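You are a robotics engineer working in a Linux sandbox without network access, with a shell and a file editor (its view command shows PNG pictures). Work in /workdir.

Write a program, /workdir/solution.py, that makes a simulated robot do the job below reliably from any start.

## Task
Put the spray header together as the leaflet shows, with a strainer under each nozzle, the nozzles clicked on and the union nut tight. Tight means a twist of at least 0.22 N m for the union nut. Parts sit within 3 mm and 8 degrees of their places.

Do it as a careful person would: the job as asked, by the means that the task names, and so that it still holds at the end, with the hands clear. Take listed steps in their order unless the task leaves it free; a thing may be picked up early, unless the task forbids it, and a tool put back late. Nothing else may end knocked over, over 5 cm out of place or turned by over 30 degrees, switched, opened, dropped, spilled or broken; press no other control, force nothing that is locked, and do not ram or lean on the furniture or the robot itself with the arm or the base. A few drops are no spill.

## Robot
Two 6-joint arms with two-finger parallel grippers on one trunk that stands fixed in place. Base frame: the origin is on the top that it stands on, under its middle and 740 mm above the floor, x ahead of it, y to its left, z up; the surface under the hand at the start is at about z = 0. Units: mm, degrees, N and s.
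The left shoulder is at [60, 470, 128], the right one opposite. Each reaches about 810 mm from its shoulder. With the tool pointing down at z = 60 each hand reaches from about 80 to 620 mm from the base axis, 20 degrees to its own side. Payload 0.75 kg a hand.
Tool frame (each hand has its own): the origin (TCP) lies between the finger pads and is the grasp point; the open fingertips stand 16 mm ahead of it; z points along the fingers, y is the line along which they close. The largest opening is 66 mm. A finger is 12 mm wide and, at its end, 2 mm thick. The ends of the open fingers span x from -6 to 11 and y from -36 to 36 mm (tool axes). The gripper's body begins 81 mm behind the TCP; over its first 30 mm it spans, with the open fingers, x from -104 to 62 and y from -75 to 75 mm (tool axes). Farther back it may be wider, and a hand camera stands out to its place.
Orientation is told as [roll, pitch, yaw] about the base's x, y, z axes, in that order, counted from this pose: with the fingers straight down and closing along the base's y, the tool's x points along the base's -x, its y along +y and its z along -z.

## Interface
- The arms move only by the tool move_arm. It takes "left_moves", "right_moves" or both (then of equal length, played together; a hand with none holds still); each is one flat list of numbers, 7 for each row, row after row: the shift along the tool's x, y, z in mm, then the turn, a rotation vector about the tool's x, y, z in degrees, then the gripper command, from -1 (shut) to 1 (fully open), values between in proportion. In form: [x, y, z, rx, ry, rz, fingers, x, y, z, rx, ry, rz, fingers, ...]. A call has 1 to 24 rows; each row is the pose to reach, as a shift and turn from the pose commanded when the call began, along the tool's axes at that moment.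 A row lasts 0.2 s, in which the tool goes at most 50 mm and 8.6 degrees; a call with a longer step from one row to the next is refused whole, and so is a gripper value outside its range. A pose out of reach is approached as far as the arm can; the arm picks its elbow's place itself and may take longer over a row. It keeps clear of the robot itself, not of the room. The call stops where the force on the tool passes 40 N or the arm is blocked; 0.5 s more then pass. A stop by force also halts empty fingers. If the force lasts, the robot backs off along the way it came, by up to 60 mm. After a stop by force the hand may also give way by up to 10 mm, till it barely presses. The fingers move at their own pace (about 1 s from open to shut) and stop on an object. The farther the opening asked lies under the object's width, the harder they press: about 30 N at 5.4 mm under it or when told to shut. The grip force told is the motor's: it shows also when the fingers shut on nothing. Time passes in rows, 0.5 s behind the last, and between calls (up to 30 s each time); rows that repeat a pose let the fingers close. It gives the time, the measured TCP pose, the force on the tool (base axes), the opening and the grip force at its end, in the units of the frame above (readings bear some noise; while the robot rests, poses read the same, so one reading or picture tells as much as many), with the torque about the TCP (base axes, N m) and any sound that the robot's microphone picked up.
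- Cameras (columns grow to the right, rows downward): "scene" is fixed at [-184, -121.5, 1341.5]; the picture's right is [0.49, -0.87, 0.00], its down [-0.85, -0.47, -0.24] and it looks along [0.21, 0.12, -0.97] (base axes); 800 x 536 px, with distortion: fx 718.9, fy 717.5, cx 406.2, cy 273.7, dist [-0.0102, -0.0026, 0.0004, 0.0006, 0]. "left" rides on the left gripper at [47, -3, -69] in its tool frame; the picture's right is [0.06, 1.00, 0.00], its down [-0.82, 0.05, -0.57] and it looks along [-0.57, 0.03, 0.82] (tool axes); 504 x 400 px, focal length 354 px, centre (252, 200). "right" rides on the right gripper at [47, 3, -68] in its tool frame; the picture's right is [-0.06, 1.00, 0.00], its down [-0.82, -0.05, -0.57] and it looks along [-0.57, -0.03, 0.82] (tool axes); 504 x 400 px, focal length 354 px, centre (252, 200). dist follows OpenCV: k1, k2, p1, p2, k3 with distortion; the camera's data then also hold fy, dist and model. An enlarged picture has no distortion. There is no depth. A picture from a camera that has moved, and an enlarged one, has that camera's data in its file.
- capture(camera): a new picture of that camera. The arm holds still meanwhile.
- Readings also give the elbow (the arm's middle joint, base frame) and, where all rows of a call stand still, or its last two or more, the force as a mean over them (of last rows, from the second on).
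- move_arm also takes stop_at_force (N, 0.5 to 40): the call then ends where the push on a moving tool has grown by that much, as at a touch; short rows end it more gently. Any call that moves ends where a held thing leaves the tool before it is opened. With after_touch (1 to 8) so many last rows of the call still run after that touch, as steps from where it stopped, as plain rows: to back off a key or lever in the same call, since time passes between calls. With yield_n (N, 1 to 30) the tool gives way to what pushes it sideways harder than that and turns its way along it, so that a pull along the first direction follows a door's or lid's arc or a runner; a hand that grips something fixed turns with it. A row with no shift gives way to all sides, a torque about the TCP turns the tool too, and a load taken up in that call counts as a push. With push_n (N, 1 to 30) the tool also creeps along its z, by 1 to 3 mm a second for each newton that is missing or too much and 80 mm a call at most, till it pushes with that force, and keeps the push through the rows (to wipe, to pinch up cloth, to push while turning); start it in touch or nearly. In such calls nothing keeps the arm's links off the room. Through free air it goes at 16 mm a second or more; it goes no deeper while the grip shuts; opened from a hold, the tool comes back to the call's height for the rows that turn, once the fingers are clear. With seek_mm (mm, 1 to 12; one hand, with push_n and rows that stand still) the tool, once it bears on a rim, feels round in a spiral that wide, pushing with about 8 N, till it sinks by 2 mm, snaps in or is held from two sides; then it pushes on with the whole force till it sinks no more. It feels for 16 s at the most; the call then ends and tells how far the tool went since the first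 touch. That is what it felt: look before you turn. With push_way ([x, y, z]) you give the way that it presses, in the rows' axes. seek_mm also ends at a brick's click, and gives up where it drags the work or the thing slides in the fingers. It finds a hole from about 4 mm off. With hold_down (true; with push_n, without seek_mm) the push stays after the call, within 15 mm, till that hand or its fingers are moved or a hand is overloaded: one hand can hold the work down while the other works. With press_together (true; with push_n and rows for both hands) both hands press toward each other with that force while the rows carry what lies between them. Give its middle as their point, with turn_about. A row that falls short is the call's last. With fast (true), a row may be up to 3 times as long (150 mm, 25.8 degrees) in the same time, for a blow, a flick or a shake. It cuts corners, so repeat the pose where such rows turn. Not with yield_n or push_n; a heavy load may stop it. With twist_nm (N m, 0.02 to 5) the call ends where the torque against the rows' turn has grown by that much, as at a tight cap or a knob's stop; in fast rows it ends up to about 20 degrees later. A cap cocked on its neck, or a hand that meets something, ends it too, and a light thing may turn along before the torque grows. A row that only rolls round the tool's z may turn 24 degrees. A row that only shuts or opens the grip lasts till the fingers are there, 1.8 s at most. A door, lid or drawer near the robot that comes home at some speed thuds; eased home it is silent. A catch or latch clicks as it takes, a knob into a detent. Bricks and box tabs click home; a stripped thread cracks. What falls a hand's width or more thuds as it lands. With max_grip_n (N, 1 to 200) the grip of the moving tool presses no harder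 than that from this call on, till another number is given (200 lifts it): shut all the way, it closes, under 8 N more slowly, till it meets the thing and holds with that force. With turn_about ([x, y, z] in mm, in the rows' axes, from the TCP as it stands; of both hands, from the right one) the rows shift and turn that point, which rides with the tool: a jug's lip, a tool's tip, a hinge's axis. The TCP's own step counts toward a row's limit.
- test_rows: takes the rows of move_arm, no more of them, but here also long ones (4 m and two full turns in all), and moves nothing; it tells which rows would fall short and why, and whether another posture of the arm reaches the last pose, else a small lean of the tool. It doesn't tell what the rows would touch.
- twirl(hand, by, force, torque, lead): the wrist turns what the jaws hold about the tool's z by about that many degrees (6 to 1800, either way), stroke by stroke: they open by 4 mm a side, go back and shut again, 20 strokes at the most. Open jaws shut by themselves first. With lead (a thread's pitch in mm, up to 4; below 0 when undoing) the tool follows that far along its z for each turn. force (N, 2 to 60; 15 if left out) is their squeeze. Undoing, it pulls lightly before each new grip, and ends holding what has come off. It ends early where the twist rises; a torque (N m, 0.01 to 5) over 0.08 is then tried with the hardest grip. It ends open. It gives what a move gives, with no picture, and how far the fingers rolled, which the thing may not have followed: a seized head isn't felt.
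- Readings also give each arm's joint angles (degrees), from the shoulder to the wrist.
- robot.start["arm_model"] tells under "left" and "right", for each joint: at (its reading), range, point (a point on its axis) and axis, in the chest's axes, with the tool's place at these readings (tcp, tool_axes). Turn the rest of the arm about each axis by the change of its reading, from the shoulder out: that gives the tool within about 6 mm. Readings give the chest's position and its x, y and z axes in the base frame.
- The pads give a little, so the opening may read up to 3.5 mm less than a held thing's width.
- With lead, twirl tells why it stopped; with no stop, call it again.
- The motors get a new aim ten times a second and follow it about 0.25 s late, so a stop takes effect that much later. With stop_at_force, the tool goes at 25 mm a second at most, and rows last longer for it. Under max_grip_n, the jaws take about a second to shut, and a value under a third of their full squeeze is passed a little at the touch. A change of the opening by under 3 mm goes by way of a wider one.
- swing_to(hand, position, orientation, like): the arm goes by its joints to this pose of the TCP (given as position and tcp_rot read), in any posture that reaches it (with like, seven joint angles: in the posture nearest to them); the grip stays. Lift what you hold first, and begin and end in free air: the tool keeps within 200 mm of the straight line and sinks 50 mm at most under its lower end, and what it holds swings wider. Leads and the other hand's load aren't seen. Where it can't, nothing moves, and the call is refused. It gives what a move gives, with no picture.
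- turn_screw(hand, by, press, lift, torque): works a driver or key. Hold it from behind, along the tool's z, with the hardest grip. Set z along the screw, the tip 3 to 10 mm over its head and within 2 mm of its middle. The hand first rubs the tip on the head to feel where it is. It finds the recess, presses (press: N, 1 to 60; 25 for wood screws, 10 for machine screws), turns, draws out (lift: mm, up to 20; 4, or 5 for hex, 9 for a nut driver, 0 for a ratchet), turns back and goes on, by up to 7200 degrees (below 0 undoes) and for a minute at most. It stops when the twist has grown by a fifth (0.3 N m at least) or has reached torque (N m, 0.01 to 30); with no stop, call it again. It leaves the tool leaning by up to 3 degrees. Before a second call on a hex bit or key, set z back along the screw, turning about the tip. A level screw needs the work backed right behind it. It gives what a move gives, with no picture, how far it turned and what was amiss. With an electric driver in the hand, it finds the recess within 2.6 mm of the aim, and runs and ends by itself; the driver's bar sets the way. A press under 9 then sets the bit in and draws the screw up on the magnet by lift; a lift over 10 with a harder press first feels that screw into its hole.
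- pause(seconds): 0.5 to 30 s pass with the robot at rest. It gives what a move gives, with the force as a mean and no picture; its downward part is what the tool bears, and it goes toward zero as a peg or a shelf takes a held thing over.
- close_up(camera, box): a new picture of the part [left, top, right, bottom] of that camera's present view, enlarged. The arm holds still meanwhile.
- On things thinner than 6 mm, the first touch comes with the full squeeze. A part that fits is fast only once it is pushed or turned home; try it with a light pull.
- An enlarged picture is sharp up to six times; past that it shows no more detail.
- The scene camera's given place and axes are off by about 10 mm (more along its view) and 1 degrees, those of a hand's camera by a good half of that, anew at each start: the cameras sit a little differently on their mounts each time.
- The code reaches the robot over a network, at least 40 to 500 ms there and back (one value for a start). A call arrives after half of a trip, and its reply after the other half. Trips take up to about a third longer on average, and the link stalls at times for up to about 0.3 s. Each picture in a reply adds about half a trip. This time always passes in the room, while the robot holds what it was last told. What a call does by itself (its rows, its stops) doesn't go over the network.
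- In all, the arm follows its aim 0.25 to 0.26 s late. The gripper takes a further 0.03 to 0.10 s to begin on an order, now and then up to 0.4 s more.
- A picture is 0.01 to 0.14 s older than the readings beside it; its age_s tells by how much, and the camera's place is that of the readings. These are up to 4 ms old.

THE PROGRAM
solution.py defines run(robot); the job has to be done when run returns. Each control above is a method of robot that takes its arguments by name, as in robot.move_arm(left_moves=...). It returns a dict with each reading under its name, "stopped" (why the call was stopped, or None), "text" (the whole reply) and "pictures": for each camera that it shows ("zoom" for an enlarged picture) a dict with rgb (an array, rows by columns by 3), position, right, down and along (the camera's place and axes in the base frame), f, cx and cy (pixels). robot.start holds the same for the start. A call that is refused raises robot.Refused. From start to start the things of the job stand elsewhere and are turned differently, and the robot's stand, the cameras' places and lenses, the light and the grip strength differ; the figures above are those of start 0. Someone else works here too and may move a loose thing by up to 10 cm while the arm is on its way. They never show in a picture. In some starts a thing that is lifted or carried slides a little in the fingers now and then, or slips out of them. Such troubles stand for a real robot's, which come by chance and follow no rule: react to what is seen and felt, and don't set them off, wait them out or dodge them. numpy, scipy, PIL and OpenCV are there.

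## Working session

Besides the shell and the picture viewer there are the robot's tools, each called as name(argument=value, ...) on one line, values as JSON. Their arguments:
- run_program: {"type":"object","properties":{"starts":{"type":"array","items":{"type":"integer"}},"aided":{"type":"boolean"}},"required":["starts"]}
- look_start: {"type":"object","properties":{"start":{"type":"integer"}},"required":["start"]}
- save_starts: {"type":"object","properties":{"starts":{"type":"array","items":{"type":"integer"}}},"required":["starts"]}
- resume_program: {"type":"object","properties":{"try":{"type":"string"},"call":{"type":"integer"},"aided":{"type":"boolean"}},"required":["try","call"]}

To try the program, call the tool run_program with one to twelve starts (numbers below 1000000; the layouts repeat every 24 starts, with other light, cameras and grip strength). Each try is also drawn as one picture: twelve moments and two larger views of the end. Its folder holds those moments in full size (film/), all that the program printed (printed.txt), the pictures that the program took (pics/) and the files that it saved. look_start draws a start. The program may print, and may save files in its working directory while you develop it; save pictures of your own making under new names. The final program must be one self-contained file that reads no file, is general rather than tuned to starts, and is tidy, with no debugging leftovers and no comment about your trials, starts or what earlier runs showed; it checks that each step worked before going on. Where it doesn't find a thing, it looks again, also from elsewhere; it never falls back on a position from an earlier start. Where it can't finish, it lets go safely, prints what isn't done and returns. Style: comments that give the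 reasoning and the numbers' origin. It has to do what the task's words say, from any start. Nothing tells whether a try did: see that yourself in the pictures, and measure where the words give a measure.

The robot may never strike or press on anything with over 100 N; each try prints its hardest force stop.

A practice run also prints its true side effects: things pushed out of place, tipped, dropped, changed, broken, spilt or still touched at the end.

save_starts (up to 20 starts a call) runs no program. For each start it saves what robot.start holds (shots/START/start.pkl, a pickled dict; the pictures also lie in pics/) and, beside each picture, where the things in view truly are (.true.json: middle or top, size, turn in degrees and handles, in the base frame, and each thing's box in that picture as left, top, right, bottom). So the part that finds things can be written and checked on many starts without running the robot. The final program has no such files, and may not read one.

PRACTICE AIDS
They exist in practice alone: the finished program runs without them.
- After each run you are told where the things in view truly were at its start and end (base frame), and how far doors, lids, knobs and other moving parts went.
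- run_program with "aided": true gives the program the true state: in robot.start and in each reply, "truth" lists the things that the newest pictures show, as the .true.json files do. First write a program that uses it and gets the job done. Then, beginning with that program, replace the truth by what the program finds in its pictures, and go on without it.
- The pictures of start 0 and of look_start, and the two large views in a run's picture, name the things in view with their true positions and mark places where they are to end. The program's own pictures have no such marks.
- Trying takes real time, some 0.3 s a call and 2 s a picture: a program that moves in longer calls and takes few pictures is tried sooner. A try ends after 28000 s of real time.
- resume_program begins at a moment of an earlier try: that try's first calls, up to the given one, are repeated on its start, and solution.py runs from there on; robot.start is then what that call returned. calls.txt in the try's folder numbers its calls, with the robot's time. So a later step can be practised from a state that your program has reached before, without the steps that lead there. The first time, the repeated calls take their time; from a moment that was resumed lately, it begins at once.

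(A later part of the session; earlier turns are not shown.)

```bash
cd /workdir; ls; wc -l src/*.py; cat src/a_base.py
```

```text
dev
ed.py
lg.py
mk.py
pics
runs
shots
solution.py
src
src_028
src_032
src_037
src_038
src_old
start0
tmp
tools_montage.py
  335 src/a_base.py
  321 src/b_view.py
  141 src/c_cal.py
  143 src/d_find.py
  168 src/e_world.py
  130 src/f_plan.py
  314 src/g_job.py
 1552 total
import cv2
import numpy as np
from scipy.optimize import least_squares, lsq_linear
from scipy.spatial.transform import Rotation

UP = np.array([0.0, 0.0, 1.0])
DOWN = np.diag([-1.0, 1.0, -1.0])       # the tool's axes at roll = pitch = yaw = 0
JOINTS = [0, 1, 3, 4, 5, 6]             # the third of the seven readings is no real joint
TIP = np.array([3.5, -0.5, 16.0])       # middle between the fingers' ends, in tool axes


class Trouble(Exception):
    """A step did not go as it should."""


def unit(v):
    return v / np.linalg.norm(v, axis=-1, keepdims=True)


def flat(v):
    """The level part of a vector."""
    return np.array([v[0], v[1], 0.0])


def at(p, z):
    return np.array([p[0], p[1], z], float)


def span(a, b):
    """Distance on the table."""
    return float(np.hypot(a[0] - b[0], a[1] - b[1]))


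def lifted(pose, height):
    return pose + np.r_[0, 0, height, 0, 0, 0]


def heading(angle):
    return np.array([np.cos(np.radians(angle)), np.sin(np.radians(angle)), 0.0])


def turn(v):
    """Rotation matrix of a rotation vector in degrees."""
    return cv2.Rodrigues(np.radians(np.asarray(v, float)))[0]


def rotvec(R):
    return Rotation.from_matrix(R).as_rotvec(degrees=True)


def axes(angles):
    """The tool's axes at [roll, pitch, yaw]; roll and pitch ride with the yaw."""
    return Rotation.from_euler("xyz", angles, degrees=True).as_matrix() @ DOWN


def picture_axes(picture):
    return Rotation.from_matrix(np.c_[picture["right"], picture["down"], picture["along"]]).as_matrix()


class Arm:
    """One arm. A pose is six numbers: the true place of TIP, then roll, pitch and yaw."""

    def __init__(self, robot, hand):
        start = robot.start
        model = start["arm_model"][hand]
        chest = np.array(start["chest position"])
        self.robot, self.hand = robot, hand
        self.side = 1 if hand == "left" else -1
        self.zero = np.array(model["at"])[JOINTS]
        self.limits = np.array(model["range"])[JOINTS]
        self.pivots = np.array(model["point"])[JOINTS] + chest
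        self.spindles = unit(np.array(model["axis"])[JOINTS])
        self.skews = np.array([np.cross(np.eye(3), a) for a in self.spindles])
        self.tcp = np.array(model["tcp"]) + chest
        self.tool = Rotation.from_matrix(np.array(model["tool_axes"]).T).as_matrix()
        self.shoulder = self.pivots[1]
        self.errors = np.zeros(24)      # see ERROR_SPREAD
        self.opening = 66.0
        self.grip = None                # how it holds a part, if it holds one
        self.snapped = False            # whether a snap has been heard since this was cleared
        self.berth = 10.0               # mm that it keeps off the limit round its base: rows from afar are that rough
        self.q = self.zero
        self.take(start)
        self.pull = np.zeros(6)
        picture = start["pictures"][hand]
        p, R = self.chain(self.q)[:2]
        self.mount = R.T @ (picture["position"] - p), R.T @ picture_axes(picture)

    # Kinematics

    def chain(self, q):
        """TCP, tool axes and each joint's line for joint angles q (one set or many)."""
        a = np.radians(q - self.zero)[..., None, None]
        steps = np.eye(3) + np.sin(a) * self.skews + (1 - np.cos(a)) * (self.skews @ self.skews)
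        R, t, lines = np.eye(3), np.zeros(3), []
        for i, pivot in enumerate(self.pivots):
            point = R @ pivot + t
            lines.append((point, R @ self.spindles[i]))
            R = R @ steps[..., i, :, :]
            t = point - R @ pivot
        return R @ self.tcp + t, R @ self.tool, lines

    def real(self, q, errors=None):
        """The angles that the links truly stand at when the motors read q."""
        e = self.errors if errors is None else errors
        return q + e[:6] + e[6:12] * np.sin(np.radians(q)) + e[12:18] * np.cos(np.radians(q))

    def frame(self, q, true=True):
        """Place, axes and Jacobian (per degree): of the true TIP, or of the TCP as it is read."""
        p, R, lines = self.chain(self.real(q) if true else q)
        if true:
            p = p + R @ TIP
        points, spindles = np.array(lines).transpose(1, 0, 2)
        return p, R, np.vstack([np.radians(np.cross(spindles, p - points)).T, spindles.T])

    def solve(self, p, R, q, true=True):
        """Joint readings for a pose, by Newton's method from q; None out of reach."""
        for _ in range(30):
            p1, R1, J = self.frame(q, true)
            step = np.linalg.solve(J, np.r_[p - p1, rotvec(R @ R1.T)])
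            q = q + step * min(1, 20 / max(abs(step).max(), 1e-9))
            if abs(step).max() < 0.01:
                return q
        return None

    def camera(self, q, errors=None):
        """True place and axes of the hand's camera."""
        e = self.errors if errors is None else errors
        p, R, _ = self.chain(self.real(q, e))
        return p + R @ (self.mount[0] + e[18:21]), R @ self.mount[1] @ turn(e[21:24])

    def bearing(self, p):
        return np.degrees(np.arctan2(p[1] - self.shoulder[1], p[0] - self.shoulder[0]))

    def stretch(self, pose):
        """Distance from shoulder to wrist in a pose; upper arm and forearm add up to 606 mm."""
        return np.linalg.norm(pose[:3] - axes(pose[3:]) @ (TIP + [0, 0, 200]) - self.shoulder)

    def posture(self, pose):
        """Joint readings for a pose, with the elbow up; None out of reach."""
        base = -self.side * self.bearing(pose)
        return self.solve(pose[:3], axes(pose[3:]), np.array([base, 0, 90, 0, 90, base + self.side * pose[5]]))

    def reaches(self, pose, limit=594):
        """Whether a pose lies within the arm's length and 3 degrees inside its joints' ranges."""
        q = self.posture(pose) if self.stretch(pose) <= limit else None
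        return q is not None and (q > self.limits[:, 0] + 3).all() and (q < self.limits[:, 1] - 3).all()

    def clears(self, poses):
        """Whether the robot's own check lets the hand through these poses close to its base, with some berth."""
        track = [self.posture(pose - np.r_[self.berth * heading(self.bearing(pose)), 0, 0, 0]) for pose in poses]
        if any(q is None for q in track):
            return False
        commands = np.vstack([np.linspace(self.q + self.pull, track[0], 8, endpoint=False), track])
        return "short" not in self.robot.test_rows(**self.rows(commands))["text"]

    def pose(self):
        """The present pose. The yaw is counted through the wrist's roll, so it does not wrap."""
        p, R, _ = self.frame(self.q)
        angles = Rotation.from_matrix(R @ DOWN).as_euler("xyz", degrees=True)
        angles[2] += 360 * np.round((self.side * (self.q[5] - self.q[0]) - angles[2]) / 360)
        return np.r_[p, angles]

    def take(self, reply):
        """Keeps a reply's readings. The TCP is read more finely than the joints, so they come from it."""
        read = {key[len(self.hand) + 1:]: value for key, value in reply.items() if key.startswith(self.hand)}
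        rough = np.array(read["joint angles"])[JOINTS]
        fine = self.solve(np.array(read["position"]), axes(read["tcp_rot"]), rough, true=False)
        self.q = rough if fine is None else fine
        self.width, self.reply = read["gripper_width"], reply
        self.snapped |= "snap" in reply.get("text", "")
        self.push, self.twist = read["wrist_force"][2], read["moment"][2]       # upward, and about the upright

    # Motion

    def play(self, q):
        """Degrees by which each joint trails its command while it moves (friction over stiffness).

        The shoulder's share grows with the weight it bears, that is with the reach.
        """
        reach = span(self.chain(q)[0], self.shoulder)
        return np.array([0.13, 0.15 + 0.0013 * reach, 0.1 + 0.0008 * reach, 0.1, 0.35, 0.24])

    def lead(self, track):
        """Commands that take the joints along a track: each is kept ahead by its play."""
        pull, last = self.pull, self.q
        commands = [last + pull]
        for q in track:
            # A joint that has hardly anywhere to go is not pulled through all its play: it would jump.
            room = 4 * abs(q - last)
            pull = pull + np.clip(np.sign(q - last) * self.play(q) - pull, -room, room)
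            last = q
            (p0, R0, _), (p1, R1, _) = self.chain(commands[-1]), self.chain(q + pull)
            if np.linalg.norm(p1 - p0) > 49 or np.linalg.norm(rotvec(R0.T @ R1)) > 8.4:     # a row's limits
                commands.append((commands[-1] + q + pull) / 2)
            commands.append(q + pull)
        return np.array(commands)

    def rows(self, commands):
        """The arguments of a move from the first of these joint commands through the others."""
        p, R, _ = self.chain(commands)
        rows = np.c_[(p[1:] - p[0]) @ R[0], rotvec(R[0].T @ R[1:]), np.full(len(p) - 1, self.opening / 33 - 1)]
        return {self.hand + "_moves": rows.ravel().tolist()}

    def order(self, **arguments):
        """One call of move_arm; gives the reason if it was stopped."""
        try:
            self.take(self.robot.move_arm(**arguments))
        except self.robot.Refused as refusal:
            raise Trouble(f"a move of the {self.hand} hand was refused: {refusal}") from refusal
        if self.reply["stopped"]:
            self.pull = np.zeros(6)     # a stop sets the command to where the arm is
        return self.reply["stopped"]

    def drive(self, track, opening=None, **options):
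        """Follows a list of joint angles, with the jaws told to this opening."""
        if opening is not None:
            self.opening = opening
        commands = self.lead(track)
        for i in range(0, len(commands) - 1, 21):       # 21 rows stay under half a turn
            before, batch = self.q, commands[i:i + 22]
            if stopped := self.order(**self.rows(batch), **options):
                raise Trouble(f"the {self.hand} hand was stopped: {stopped}")
            play, pull = self.play(self.q), batch[-1] - self.q
            # A joint that has followed its pull stands near the edge of its play. Each stop scatters by half a
            # millimetre, so the sum is only drawn part of the way toward that.
            followed = (self.q - before) * np.sign(pull) > 0.1
            limit = play * (1 + 0.3 * followed)
            self.pull = np.clip(pull + 0.4 * followed * (np.sign(pull) * play - pull), -limit, limit)
            if "robot's body" in self.reply["text"]:
                # The base bulges, so that from here even straight up may be refused; outward is not.
                self.berth += 3
                self.send([[*(15 * heading(self.bearing(self.pose())) @ axes(self.pose()[3:])), 0, 0, 0]])
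                raise Trouble(f"the {self.hand} hand came too close to the robot")
            if self.grip and self.width < self.grip.kind.width - 5:
                raise Trouble(f"the {self.grip.kind.name} is no longer in the {self.hand} hand")

    def track(self, poses, speed=36.0):
        """Joint angles along straight lines through the poses, `speed` mm a row, easing into the last."""
        here, q, track = self.pose(), self.q, []
        for k, pose in enumerate(poses):
            way = np.asarray(pose, float) - here
            if k < len(poses) - 1 and abs(way).max() < 1:
                continue
            count = max(1, int(np.ceil(max(np.linalg.norm(way[:3]) / speed, np.linalg.norm(way[3:]) / 7))))
            shares = list(np.arange(1, count + 1) / count)
            if k == len(poses) - 1 and np.linalg.norm(way[:3]) > 14 * count:
                shares[-1:] = [1 - 0.3 / count, 1, 1]
            for share in shares:
                step = here + share * way
                q = self.solve(step[:3], axes(step[3:]), q)
                if q is None or (q < self.limits[:, 0]).any() or (q > self.limits[:, 1]).any():
                    raise Trouble(f"the {self.hand} hand cannot reach {np.round(step)}")
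                track.append(q)
            here = here + way
        return track

    def move(self, *poses, speed=36.0, **options):
        self.drive(self.track(poses, speed), **options)

    def sink(self, pose):
        """One short step down to a pose, in which shoulder, elbow and wrist do not turn back.

        A joint that turns back has to cross its play, which costs a millimetre or two. So a joint that
        is ahead waits, and the others make up for it; the height and the tilt matter least.
        """
        p, R, J = self.frame(self.q)
        way = np.sign(np.linalg.solve(J, -np.r_[UP, 0, 0, 0])) * [0, 1, 1, 0, 1, 0]
        weights = np.array([1, 1, 0.3, 0.5, 0.5, 0.3])
        miss = np.r_[pose[:3] - p, rotvec(axes(pose[3:]) @ R.T)]
        step = lsq_linear(J * weights[:, None], miss * weights, (np.where(way > 0, 0, -99), np.where(way < 0, 0, 99))).x
        self.drive([self.q + step * share for share in (0.33, 0.66, 1)])

    def descend(self, pose):
        """Comes down to a pose in ever shorter steps, each of which mends what the last one missed."""
        for _ in range(14):
            height = self.pose()[2] - pose[2]
            if height < 1.2:
                break
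            left = height - max(3.0, 0.4 * height)
            stage = lifted(pose, left if left > 1.5 else 0)
            (self.move if height > 28 else self.sink)(stage)

    def settle(self, pose):
        """Comes down to a pose with open fingers, and mends a miss of over 2 mm to the side."""
        self.descend(pose)
        for _ in range(3):
            if span(self.pose(), pose) > 2:
                self.move(pose)

    def press(self, home, force, step, enough=-7):
        """Steps down toward a pose, till something pushes back this hard, a snap is heard or the hand is low enough.

        Says how high above that pose it then stands. The soft joints add some 2.5 N a mm.
        """
        free = self.push
        for _ in range(20):
            height = self.pose()[2] - home[2]
            if self.push - free > force or self.snapped or height < enough:
                break
            self.sink(lifted(home, height - step(height)))
        return self.pose()[2] - home[2]

    def send(self, rows, **options):
        """Plays rows as they are, and gives the reason if they were stopped."""
        rows = [[*row, self.opening / 33 - 1] for row in rows]
        return self.order(**{self.hand + "_moves": np.ravel(rows).tolist()}, **options)

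    def seek(self):
        """Feels round for the hole that the held part has just missed."""
        self.send([[0] * 6], push_n=5, seek_mm=3, push_way=(-axes(self.pose()[3:])[2]).tolist())

    def roll(self, angle, lead=0.0, **options):
        """Turns the wrist alone, going down by `lead` mm a turn; says whether a rising twist stopped it."""
        for part in np.diff(np.linspace(0, angle, int(abs(angle) // 151) + 2)):
            turns = np.linspace(0, part, int(abs(part) // 24) + 2)[1:]      # a row may roll 24 degrees
            stopped = self.send([[0, 0, lead * a / 360, 0, 0, a] for a in turns], **options)
            if stopped and "torque" not in stopped:
                raise Trouble(f"the {self.hand} hand was stopped: {stopped}")
            if stopped:
                return True
        return False

    def jaws(self, opening, **options):
        self.drive([self.q], opening, **options)

    def look(self, box=None):
        """A picture from the hand's camera, or an enlarged part of it."""
        if box is None:
            picture = self.robot.capture(camera=self.hand)["pictures"][self.hand]
        else:
            picture = self.robot.close_up(camera=self.hand, box=box)["pictures"]["zoom"]
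        view = View(self, picture)
        self.pull, self.q = self.pull + self.q - view.q, view.q      # the joints creep on after a move
        return view
```

```bash
cd /workdir; cat src/b_view.py src/c_cal.py
```

```text
# Seeing

def sample(image, uv):
    """The image's values at the pixels uv (any shape); zero outside."""
    points = np.asarray(uv, np.float32).reshape(-1, 2)
    padded = np.zeros((len(points) // 512 * 512 + 512, 2), np.float32)
    padded[:len(points)] = points
    values = cv2.remap(image, padded.reshape(-1, 512, 2), None, cv2.INTER_LINEAR)
    return values.reshape(len(padded), -1)[:len(points)].reshape(np.shape(uv)[:-1] + image.shape[2:])


def edge_field(rgb):
    """Per pixel: edge strength times the cosine and sine of twice the edge's angle, and the strength.

    Doubling the angle makes it all one whether a rim shows light on dark or dark on light.
    """
    g = cv2.GaussianBlur(np.log(rgb.astype(np.float32) + 20), (0, 0), 0.7)
    gx, gy = cv2.Scharr(g, cv2.CV_32F, 1, 0) / 32, cv2.Scharr(g, cv2.CV_32F, 0, 1) / 32
    return np.dstack([(gx * gx - gy * gy).mean(2), (2 * gx * gy).mean(2), (gx * gx + gy * gy).mean(2)])


SIZE = np.array([504, 400])     # of the hands' pictures
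GRAIN = 0.012 ** 2      # edge strength that the cameras' grain alone reaches


def grid(half, step, first=(1, 0, 0), second=(0, 1, 0)):
    """Shifts on a square grid in the plane of two directions."""
    a = np.arange(-round(half / step), round(half / step) + 1) * step
    return (a[:, None, None] * np.array(first, float) + a[None, :, None] * np.array(second, float)).reshape(-1, 3)


def finger_outline(width, side, length=1.0):
    """A finger's silhouette from the hand's camera, in tool axes: outer edge, end, inner edge."""
    corners = np.array([[5 + 2.3 * length, 1.5 + 8.7 * length, -15 * length], [5, 1.5, 0], [5, 0, 0], [-5, 0, 0],
                        [-5 - 5.2 * length, 1.45 * length, -15 * length]])
    return TIP + (corners + [0, width / 2, 0]) * [1, side, 1]


class View:
    """A picture from a hand's camera, placed by the arm's calibration."""

    def __init__(self, arm, picture):
        self.arm, self.width, self.grip = arm, arm.width, arm.grip
        self.rgb, self.f = picture["rgb"], picture["f"]
        self.mid = np.array([picture["cx"], picture["cy"]]) - 0.5
        R = picture_axes(picture) @ arm.mount[1].T
        q = arm.solve(picture["position"] - R @ arm.mount[0], R, arm.q, true=False)
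        self.q = arm.q if q is None else q
        self.edges, self.tints = edge_field(self.rgb), None
        self.update()

    def update(self):
        """Takes over the arm's latest calibration, and masks out the fingers and what they hold."""
        self.eye, self.R = self.arm.camera(self.q)
        self.tip, self.tool, _ = self.arm.frame(self.q)
        self.free = np.ones(self.rgb.shape[:2], np.float32)
        for side in (-1, 1):
            corners = self.pixels(self.from_tool(finger_outline(self.width - 1.5, side, 3.5) + [0.7, 0, 0.7]))
            below = [[corners[-1, 0], 9999], [side * 9999, 9999], [side * 9999, corners[0, 1]]]
            cv2.fillPoly(self.free, [np.round(np.vstack([corners, below])).astype(np.int32)], 0)
        if self.grip:
            points, _ = self.grip.kind.shape.outline(self.tip + self.tool @ self.grip.foot, self.tool @ self.grip.axis(), self.eye)
            cv2.fillConvexPoly(self.free, cv2.convexHull(self.pixels(points).astype(np.int32)), 0)
            self.free = cv2.erode(self.free, np.ones((7, 7)))

    def from_tool(self, points):
        return self.tip + (points - TIP) @ self.tool.T

    def pixels(self, points):
        v = (points - self.eye) @ self.R
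        return self.mid + self.f * v[..., :2] / np.maximum(v[..., 2:], 1e-3)

    def ground(self, uv, z):
        """Where the rays of the pixels uv meet the height z."""
        uv = np.asarray(uv, float)
        rays = np.concatenate([(uv - self.mid) / self.f, np.ones(uv.shape[:-1] + (1,))], -1) @ self.R.T
        return self.eye + rays * (z - self.eye[2]) / np.minimum(rays[..., 2:], -1e-3)

    def shows(self, points):
        return sample(self.free, self.pixels(points)) > 0.99

    def zoom(self, points):
        """An enlarged picture of what lies round these points; the arm must still stand where it stood."""
        uv = self.pixels(points)
        middle = (uv.min(0) + uv.max(0)) / 2
        half = np.clip((np.ptp(uv, axis=0) / SIZE).max() * 0.6, 1 / 12, 1 / 2) * SIZE      # sharp up to six times
        middle = np.clip(middle, half, SIZE - half)
        return self.arm.look(np.ravel([middle - half, middle + half]).astype(int).tolist())

    def match(self, outline, shifts, sharp=False):
        """How well the picture's edges run along an outline (points, tangents) at each shift: -1 to 1.

        With sharp, strong edges count more, which makes the peak narrow.
        """
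        points, tangents = outline
        tx, ty = unit(self.pixels(points + 0.1 * tangents) - self.pixels(points)).T.astype(np.float32)
        e = sample(self.edges, self.pixels(points + shifts[:, None]))
        along = (e[..., 0] * (ty * ty - tx * tx) - e[..., 1] * 2 * tx * ty) / (e[..., 2] + GRAIN)
        return (along * e[..., 2] ** 0.25 if sharp else along).mean(1)

    def visible(self, outline):
        keep = self.shows(outline[0])
        return outline[0][keep], outline[1][keep]

    def locate(self, shape, foot, half, axis=UP, plane=((1, 0, 0), (0, 1, 0))):
        """Best place of a shape within `half` mm of foot: its foot, the match and the share in view."""
        coarse = max(0.3, 1.1 * np.linalg.norm(foot - self.eye) / self.f)      # about a pixel
        for size, step in ((half, coarse), (coarse * 1.5, coarse / 3), (coarse / 2, coarse / 10)):
            whole = shape.outline(foot, axis, self.eye)
            seen = self.visible(whole)
            if len(seen[0]) < 12:
                return foot, 0.0, 0.0
            shifts = grid(size, step, *plane)
            shift = shifts[self.match(seen, shifts, sharp=size != half).argmax()]
            foot = foot + shift
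        return foot, float(self.match(seen, shift[None])[0]), len(seen[0]) / len(whole[0])

    def refine(self, shape, place, x, spread):
        """Draws a shape's outline onto the nearest edges, to a fraction of a pixel.

        place(x) gives its foot and axis; x starts close by, and is expected within `spread` of zero.
        """
        for reach in (0.8, 0.5, 0.3):
            foot, axis = place(x)
            points, tangents = shape.outline(foot, axis, self.eye)
            uv = self.pixels(points)
            normals = unit(self.pixels(points + 0.1 * tangents) - uv)[:, ::-1] * [1, -1]
            steps = np.linspace(-1, 1, 61) * max(1.2, reach * self.f / np.linalg.norm(foot - self.eye))
            one, other = (sample(self.rgb.astype(np.float32), uv[:, None] + (steps[:, None] + gap) * normals[:, None])
                          for gap in (-0.8, 0.8))
            contrast = np.linalg.norm(one - other, axis=2)
            best = contrast.argmax(1)
            weights = 0.5 * np.tanh(contrast.max(1) / 25) * (best % 60 > 0)

            def costs(x):
                new_foot, new_axis = place(x)
                moved = new_foot + (points - foot) @ turn(np.degrees(np.cross(new_axis, axis)))
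                m = 2 * (((self.pixels(moved) - uv) * normals).sum(1) - steps[best])
                return np.r_[weights * np.sign(m) * np.sqrt(np.log1p(m * m)), x / spread]

            x = least_squares(costs, x, max_nfev=10).x
        return x


class Shape:
    """A turned part: outer and inner radius over the height, as lists of (radius, height).

    rims: the corners that show as edges. soft: a rounded one, which shows only against the background.
    """

    def __init__(self, outer, inner=((0, 0),), rims=None, soft=None):
        self.outer, self.inner, self.soft = np.array(outer, float), np.array(inner, float), soft
        self.radius, self.height = self.outer.max(0)
        self.rims = np.array(rims if rims else [rim for rim in (*outer, *inner) if rim[0]], float)

    def above(self, z):
        """What sticks out of a hole this deep."""
        outer = [(np.interp(z, *self.outer.T[::-1]), z), *self.outer[self.outer[:, 1] > z]]
        return Shape(outer, self.inner, list(self.rims[self.rims[:, 1] > z]))

    def solid(self, points):
        r, z = np.hypot(points[..., 0], points[..., 1]), points[..., 2]
        outer, inner = (np.interp(z, *profile.T[::-1]) for profile in (self.outer, self.inner))
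        return (z > self.outer[0, 1] + 0.2) & (z < self.height - 0.2) & (r < outer - 0.2) & (r > inner + 0.2 * np.sign(inner))

    def outline(self, foot, axis, eye):
        """Points and tangents of the rims and sides that are seen from the eye, about 1.3 mm apart."""
        rise = (eye - foot) @ axis
        toward = unit(eye - foot - rise * axis + 1e-6)
        frame = np.array([toward, np.cross(axis, toward), axis])
        eye = frame @ (eye - foot)
        points, tangents = [], []
        for r, z in self.rims:
            a = np.linspace(0, 2 * np.pi, int(8 + 4 * r), endpoint=False)
            if z == self.soft:
                a = a[eye[0] * np.cos(a) < r]
            points.append(np.c_[r * np.cos(a), r * np.sin(a), np.full(len(a), z)])
            tangents.append(np.c_[-np.sin(a), np.cos(a), 0 * a])
        for (r0, z0), (r1, z1) in zip(self.outer, self.outer[1:]):
            cosine = (r0 + (r1 - r0) * (eye[2] - z0) / max(z1 - z0, 1e-6)) / eye[0]
            if z1 - z0 > 2.5 and z0 >= 0 and z1 <= self.rims[:, 1].max() and abs(cosine) < 0.9:
                count = int((z1 - z0) * min(0.7, 1.5 * eye[0] / np.linalg.norm(eye)))       # fewer when seen end on
                share = (np.arange(count)[:, None] + 0.5) / max(count, 1)
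                for sine in np.sqrt(1 - cosine ** 2) * np.array([-1, 1]):
                    low, high = (np.array([r * cosine, r * sine, z]) for r, z in ((r0, z0), (r1, z1)))
                    points.append(low + share * (high - low))
                    tangents.append(unit(high - low) + 0 * share)
        points, tangents = np.vstack(points), np.vstack(tangents)
        steps = np.array([0.7, 1.4, 2.2, 3.2, 4.5, 6, 8, 11, 14, 18, 23, 29, 36])[:, None, None]
        seen = ~self.solid(points + steps * unit(eye - points)).any(0)
        return foot + points[seen] @ frame, tangents[seen] @ frame


def candidates(view, z, radii, mask=None, probe=0):
    """Places at height z where a view shows circles of these radii, and how clearly.

    With a mask, the share of it on a circle of radius `probe` counts too.
    """
    scale, reach = 1.5, 1.1 * (view.eye[2] - z)
    corners = view.ground(SIZE * [[0, 0], [0, 1], [1, 0], [1, 1]], z)[:, :2]
    low, high = (np.clip(c, view.eye[:2] - reach, view.eye[:2] + reach) for c in (corners.min(0), corners.max(0)))
    xy = np.stack(np.meshgrid(*(np.arange(a, b + 1, 1 / scale) for a, b in zip(low, high))), -1)
    uv = view.pixels(np.dstack([xy, np.full(xy.shape[:2], float(z))])).astype(np.float32)
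    e = edge_field(cv2.remap(view.rgb, uv, None, cv2.INTER_CUBIC, borderMode=cv2.BORDER_REPLICATE))
    size = int(scale * (max(radii) + 2))
    x, y = np.meshgrid(*[np.arange(-size, size + 1) / scale] * 2)

    def circles(radii):
        weights = sum(np.exp(-(np.hypot(x, y) - r) ** 2) for r in radii)
        return weights / weights.sum()

    score = sum(cv2.filter2D(e[..., i] / (e[..., 2] + GRAIN / 2), -1, circles(radii) * wave(2 * np.arctan2(y, x)))
                for i, wave in enumerate((np.cos, np.sin)))
    if mask is not None:
        score *= cv2.filter2D(cv2.remap(mask, uv, None, cv2.INTER_LINEAR), -1, circles([probe]))
    peaks = (score == cv2.dilate(score, np.ones((17, 17)))) & (score > 0.2)
    order = np.argsort(-score[peaks])[:30]
    return xy[peaks][order], score[peaks][order]


# The header's sizes, measured in enlarged pictures. Mouths are counted from their top face.
PORT = Shape([(10, -12), (10, 0)], [(6.5, -1), (7.5, 0)], rims=[(6.5, -1), (7.5, 0), (9.7, 0)])
INLET = Shape([(16, -12), (16, 0)], [(8.5, -1), (9.5, 0)], rims=[(8.5, -1), (9.5, 0), (15.7, 0)])
EMPTY_PORT = 36, (6.8, 9.7)     # height and radii of the circles that it shows from above
MOUTHS = np.array([[a, b, 36] for a in (-118, -62, 62, 118) for b in (-42, 42)] + [[0, 0, 40]], float)


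def mouths(header):
    """The eight ports and the inlet of a header that lies at (x, y, yaw)."""
    return MOUTHS @ turn([0, 0, header[2]]).T + at(header, 0)


def spot_header(view, guess=None, tops=(EMPTY_PORT,)):
    """The header's (x, y, yaw) in a view, and which port shows at which pixel; None if it is not there.

    The arm may still be off by degrees, so the pattern of ports may come out 8 % too large or small.
    """
    found, scores = (np.concatenate(part) for part in zip(*(candidates(view, z, radii) for z, radii in tops)))
    found, scores = found[scores > 0.33], scores[scores > 0.33]
    found, ports = found @ [1, 1j], MOUTHS[:8, :2] @ [1, 1j]
    a, b = np.triu_indices(len(found), 1)
    i, j = np.nonzero(~np.eye(8, dtype=bool))
    twists = (found[a] - found[b])[:, None] / (ports[i] - ports[j])
    middles = found[a][:, None] - twists * ports[i]
    fits = abs(abs(twists) - 1) < 0.08
    if guess is not None:
        fits &= (abs(middles - complex(*guess[:2])) < 55) & (abs(np.angle(twists / np.exp(1j * np.radians(guess[2])))) < 0.25)
    if not fits.any():
        return None
    twists, middles = twists[fits], middles[fits]
    gaps = abs((middles[:, None] + twists[:, None] * ports)[..., None] - found)
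    best = (np.maximum(1 - (gaps.min(2) / 8) ** 2, 0) * scores[gaps.argmin(2)]).sum(1).argmax()
    hits = {k: found[gaps[best, k].argmin()] for k in range(8) if gaps[best, k].min() < 7}
    if len(hits) < (6 if guess is None else 5):
        return None
    header = np.array([middles[best].real, middles[best].imag, np.degrees(np.angle(twists[best]))])
    return header, {k: view.pixels(np.array([p.real, p.imag, 36])) for k, p in hits.items()}


def spot_fingers(views):
    """The pixels of both fingers' ends. In the median of many views only the fingers stay sharp."""
    view = views[0]
    grey = cv2.GaussianBlur(np.log(np.median([v.rgb for v in views], 0).mean(2).astype(np.float32) + 20), (0, 0), 0.7)
    ends = []
    for side in (-1, 1):
        corners = view.pixels(view.from_tool(finger_outline(view.width, side, 0.8)))
        share = np.linspace(0.1, 0.9, 12)[:, None]
        points = np.vstack([corners[k] + share * (corners[k + 1] - corners[k]) for k in (0, 2, 3)])
        outward = np.repeat(unit(np.diff(corners, axis=0))[[0, 2, 3], ::-1] * [-side, side], 12, 0)
        shift = np.zeros(2)
        for half, step, gap in ((60, 1.5, 2.5), (2, 0.1, 0.8)):
            shifts = shift + grid(half, step)[:, :2]
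            uv = points + shifts[:, None]
            contrast = np.tanh(sample(grey, uv + gap * outward) - sample(grey, uv - gap * outward))
            shift = shifts[contrast.mean(1).argmax()]
        ends.append(corners[2:4].mean(0) + shift)
    return np.array(ends)


# How far each unknown of an arm may be off: the joints' zeros, a share that changes with the
# angle (sine, cosine), and the camera's place and turn on its mount. Degrees and mm.
ERROR_SPREAD = np.repeat([3.0, 0.5, 0.5, 5.0, 0.7], [6, 6, 6, 3, 3])


def fit_arms(arms, header, sightings, fingers):
    """Fits both arms' errors and the header's place to sightings (view, {mouth: pixel}) and finger ends."""
    tables = []
    for arm in arms:
        rows = [(view, k, uv) for view, seen in sightings if view.arm is arm for k, uv in seen.items()]
        tables.append((np.array([v.q for v, _, _ in rows]), [k for _, k, _ in rows],
                       np.array([(uv - v.mid) / v.f for v, _, uv in rows])))

    def misses(x):
        """Distances in mm between the rays and the things they should meet."""
        out = []
        for arm, errors, (q, which, rays) in zip(arms, x[3:].reshape(2, -1) * ERROR_SPREAD, tables):
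            if which:
                eye, R = arm.camera(q, errors)
                v = np.einsum("ni,nij->nj", mouths(x[:3])[which] - eye, R)
                out.append(v[:, :2] - rays * v[:, 2:])
            if arm in fingers:
                view, ends = fingers[arm]
                v = TIP + np.outer([-1, 1], [0, view.width / 2, 0]) - arm.mount[0] - errors[18:21]
                v = v @ arm.mount[1] @ turn(errors[21:24])
                out.append(5 * (v[:, :2] - (ends - view.mid) / view.f * v[:, 2:]))     # weighs as many views
        return np.concatenate(out).ravel()

    def costs(x, scale):
        m = misses(x) / scale
        return np.r_[np.sign(m) * np.sqrt(np.log1p(m * m)) * scale / 0.3, x[3:]]

    x = np.r_[header, *(arm.errors / ERROR_SPREAD for arm in arms)]
    for scale in (20, 3, 0.6):       # outliers count less and less
        x = least_squares(costs, x, args=(scale,), max_nfev=8).x
    for arm, errors in zip(arms, x[3:].reshape(2, -1) * ERROR_SPREAD):
        arm.errors = errors
    for view, _ in sightings:
        view.update()
    return x[:3], misses(x)


# Getting about

ALOFT = 125     # at this height of the fingers, what they hold clears the fitted hose tail (91 mm)


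def aim(arm, point, distance, angles, off=19):
    """The pose from which the camera sees a point at this distance, `off` degrees off the tool's z.

    At 19 degrees the point lies just above the fingers in the picture.
    """
    middle = arm.bearing(point)
    angles = np.r_[angles[:2], np.clip(angles[2], middle - 155, middle + 155)]      # the wrist rolls 175 either way
    ahead = np.array([47, 0, -69]) + distance * (turn([0, -off, 0]) @ UP) - TIP
    pose = np.r_[point - axes(angles) @ ahead, angles]
    while arm.stretch(pose) > 575:
        pose[:3] += 5 * unit(flat(arm.shoulder - pose[:3]))
    return pose


def climb(arm, pose):
    """Two poses on the way from a pose to the travelling height: straight up, then drawn in where the reach ends."""
    pose = np.array(pose, float)
    while pose[2] < ALOFT and arm.stretch(pose) < 597:
        pose[2] += 2
    top = np.r_[pose[:2], max(pose[2], ALOFT), pose[3:]]
    while arm.stretch(top) > 599:
        top[:3] += 2 * unit(flat(arm.shoulder - top[:3]))
    return pose, top


def in_the_open(arm, pose, z):
    """The nearest pose where the hand can turn freely: clear of the trunk, the leaflet and its own shoulder."""
    x = max(np.clip(pose[0], 160, 300), arm.shoulder[0] + np.sqrt(max(230 ** 2 - (pose[1] - arm.shoulder[1]) ** 2, 0)))
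    middle = arm.bearing((x, pose[1]))
    return climb(arm, [x, pose[1], z, 0, 0, np.clip(pose[5], middle - 165, middle + 165)])[1]


def travel(arm, goal, **options):
    """Takes the hand up, across the open middle of the table and down to a pose."""
    here = arm.pose()
    way = []
    if span(here, goal) > 30 or abs(here - goal)[3:].max() > 20:
        z = max(here[2], goal[2])
        way = [*climb(arm, here), in_the_open(arm, here, z), in_the_open(arm, goal, z), *climb(arm, goal)[::-1]]
    arm.move(*way, goal, **options)
    if np.linalg.norm((arm.pose() - goal)[:3]) > 20:
        raise Trouble(f"the {arm.hand} hand did not get to {np.round(goal[:3])}")


def withdraw(arm):
    """Parks the arm high up on its own side."""
    rest = np.array([290, 400 * arm.side, 220, 0, 0, 0], float)
    if np.linalg.norm((arm.pose() - rest)[:3]) > 20:
        travel(arm, rest)


def overlook(arms, arm, pose):
    """A view from a pose high over the table, between wide open fingers and with the other arm out of the way."""
    withdraw(arms[arm is arms[0]])
    travel(arm, pose, opening=66)
    return arm.look()


def find_header(arms, tops=(EMPTY_PORT,)):
    """The header's rough place, and the view that shows it."""
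    for x, y, yaw in ((210, 40, 0), (210, -80, 0), (230, 130, -30), (230, -130, 30), (290, 40, 0), (170, -40, 60),
                      (170, 40, -60), (290, -60, 0), (220, 200, -70), (220, -200, 70)):
        arm = arms[y < 0]
        view = overlook(arms, arm, aim(arm, np.array([x, y, 0]), 355, [0, 8, yaw]))
        spotted = spot_header(view, tops=tops)
        if spotted:
            return spotted[0], view
    raise Trouble("the header was not found")


# Calibration

def measure_mouths(view, header, half):
    """The pixels of the mouths that show well, within `half` mm of where they are expected."""
    near = {k: mouth for k, mouth in enumerate(mouths(header))
            if view.shows(mouth) and span(mouth, view.eye) < 1.1 * (view.eye[2] - mouth[2])}
    shapes, shift, seen = [PORT] * 8 + [INLET], np.zeros(3), {}
    if near and half > 5:       # far off: first one shift for them all
        outlines = [view.visible(shapes[k].outline(mouth, UP, view.eye)) for k, mouth in near.items()]
        shifts = grid(half, 1.0)
        shift, half = shifts[view.match([np.vstack(part)[::2] for part in zip(*outlines)], shifts).argmax()], 5
    for k, mouth in near.items():
        place, match, share = view.locate(shapes[k], mouth + shift, half)
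        if match > 0.45 and share > 0.9:
            seen[k] = view.pixels(place)
    return seen


# Views of the header for the left arm: distance, roll, pitch, yaw, shift along y. The right arm's are
# their mirror images. Each wrist joint swings widely, so that its error can be told from the others.
ROUND = [(310, 0, 8, 0, 0), (300, -12, 12, 30, 0), (240, 10, -5, 70, 0), (160, 0, 0, 100, 30), (170, -8, 8, 20, 60),
         (240, 14, -5, -10, 0), (160, 0, 0, -30, -30), (290, 0, 14, -70, 20), (160, 8, 0, -100, 80),
         (240, -12, -8, -140, 30), (170, 0, 0, -170, 60)]


def gauge(arms, header):
    """One round of each arm over the header; its place, or None where the views do not agree."""
    sightings, fingers = [], {}
    for arm, other in (arms, arms[::-1]):
        withdraw(other)
        views = []
        for distance, roll, pitch, yaw, shift in ROUND:
            point = np.array([header[0], header[1] + shift * arm.side, 36])
            arm.move(aim(arm, point, distance, [roll * arm.side, pitch, yaw * arm.side]))
            view = arm.look()
            views.append(view)
            spotted = spot_header(view, header)
            sightings.append((view, spotted[1] if spotted else measure_mouths(view, header, 24)))
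            if sightings[-1][1]:
                header, _ = fit_arms(arms, header, sightings, fingers)
            elif len(views) > 2 and not any(seen for _, seen in sightings[-3:]):
                return None
        fingers[arm] = views[0], spot_fingers(views)
    for half in (10, 3, 1.5):
        header, _ = fit_arms(arms, header, sightings, fingers)
        sightings = [(view, measure_mouths(view, header, half)) for view, _ in sightings]
    header, misses = fit_arms(arms, header, sightings, fingers)
    note("gauge", header, np.percentile(abs(misses), [50, 90, 99]), [len(s) for v, s in sightings])
    blank = sum(not seen for _, seen in sightings)
    return header if blank <= 3 and np.percentile(abs(misses), 90) < 1 else None


def calibrate(arms):
    """Finds how far the arms and their cameras truly stand from their readings, with the header as gauge.

    If the views disagree, the header has been moved meanwhile, and it all starts anew.
    """
    for _ in range(4):
        for arm in arms:
            arm.errors = np.zeros(24)
        header = gauge(arms, find_header(arms)[0])
        if header is not None:
            return header
    raise Trouble("the cameras could not be calibrated on the header")
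```

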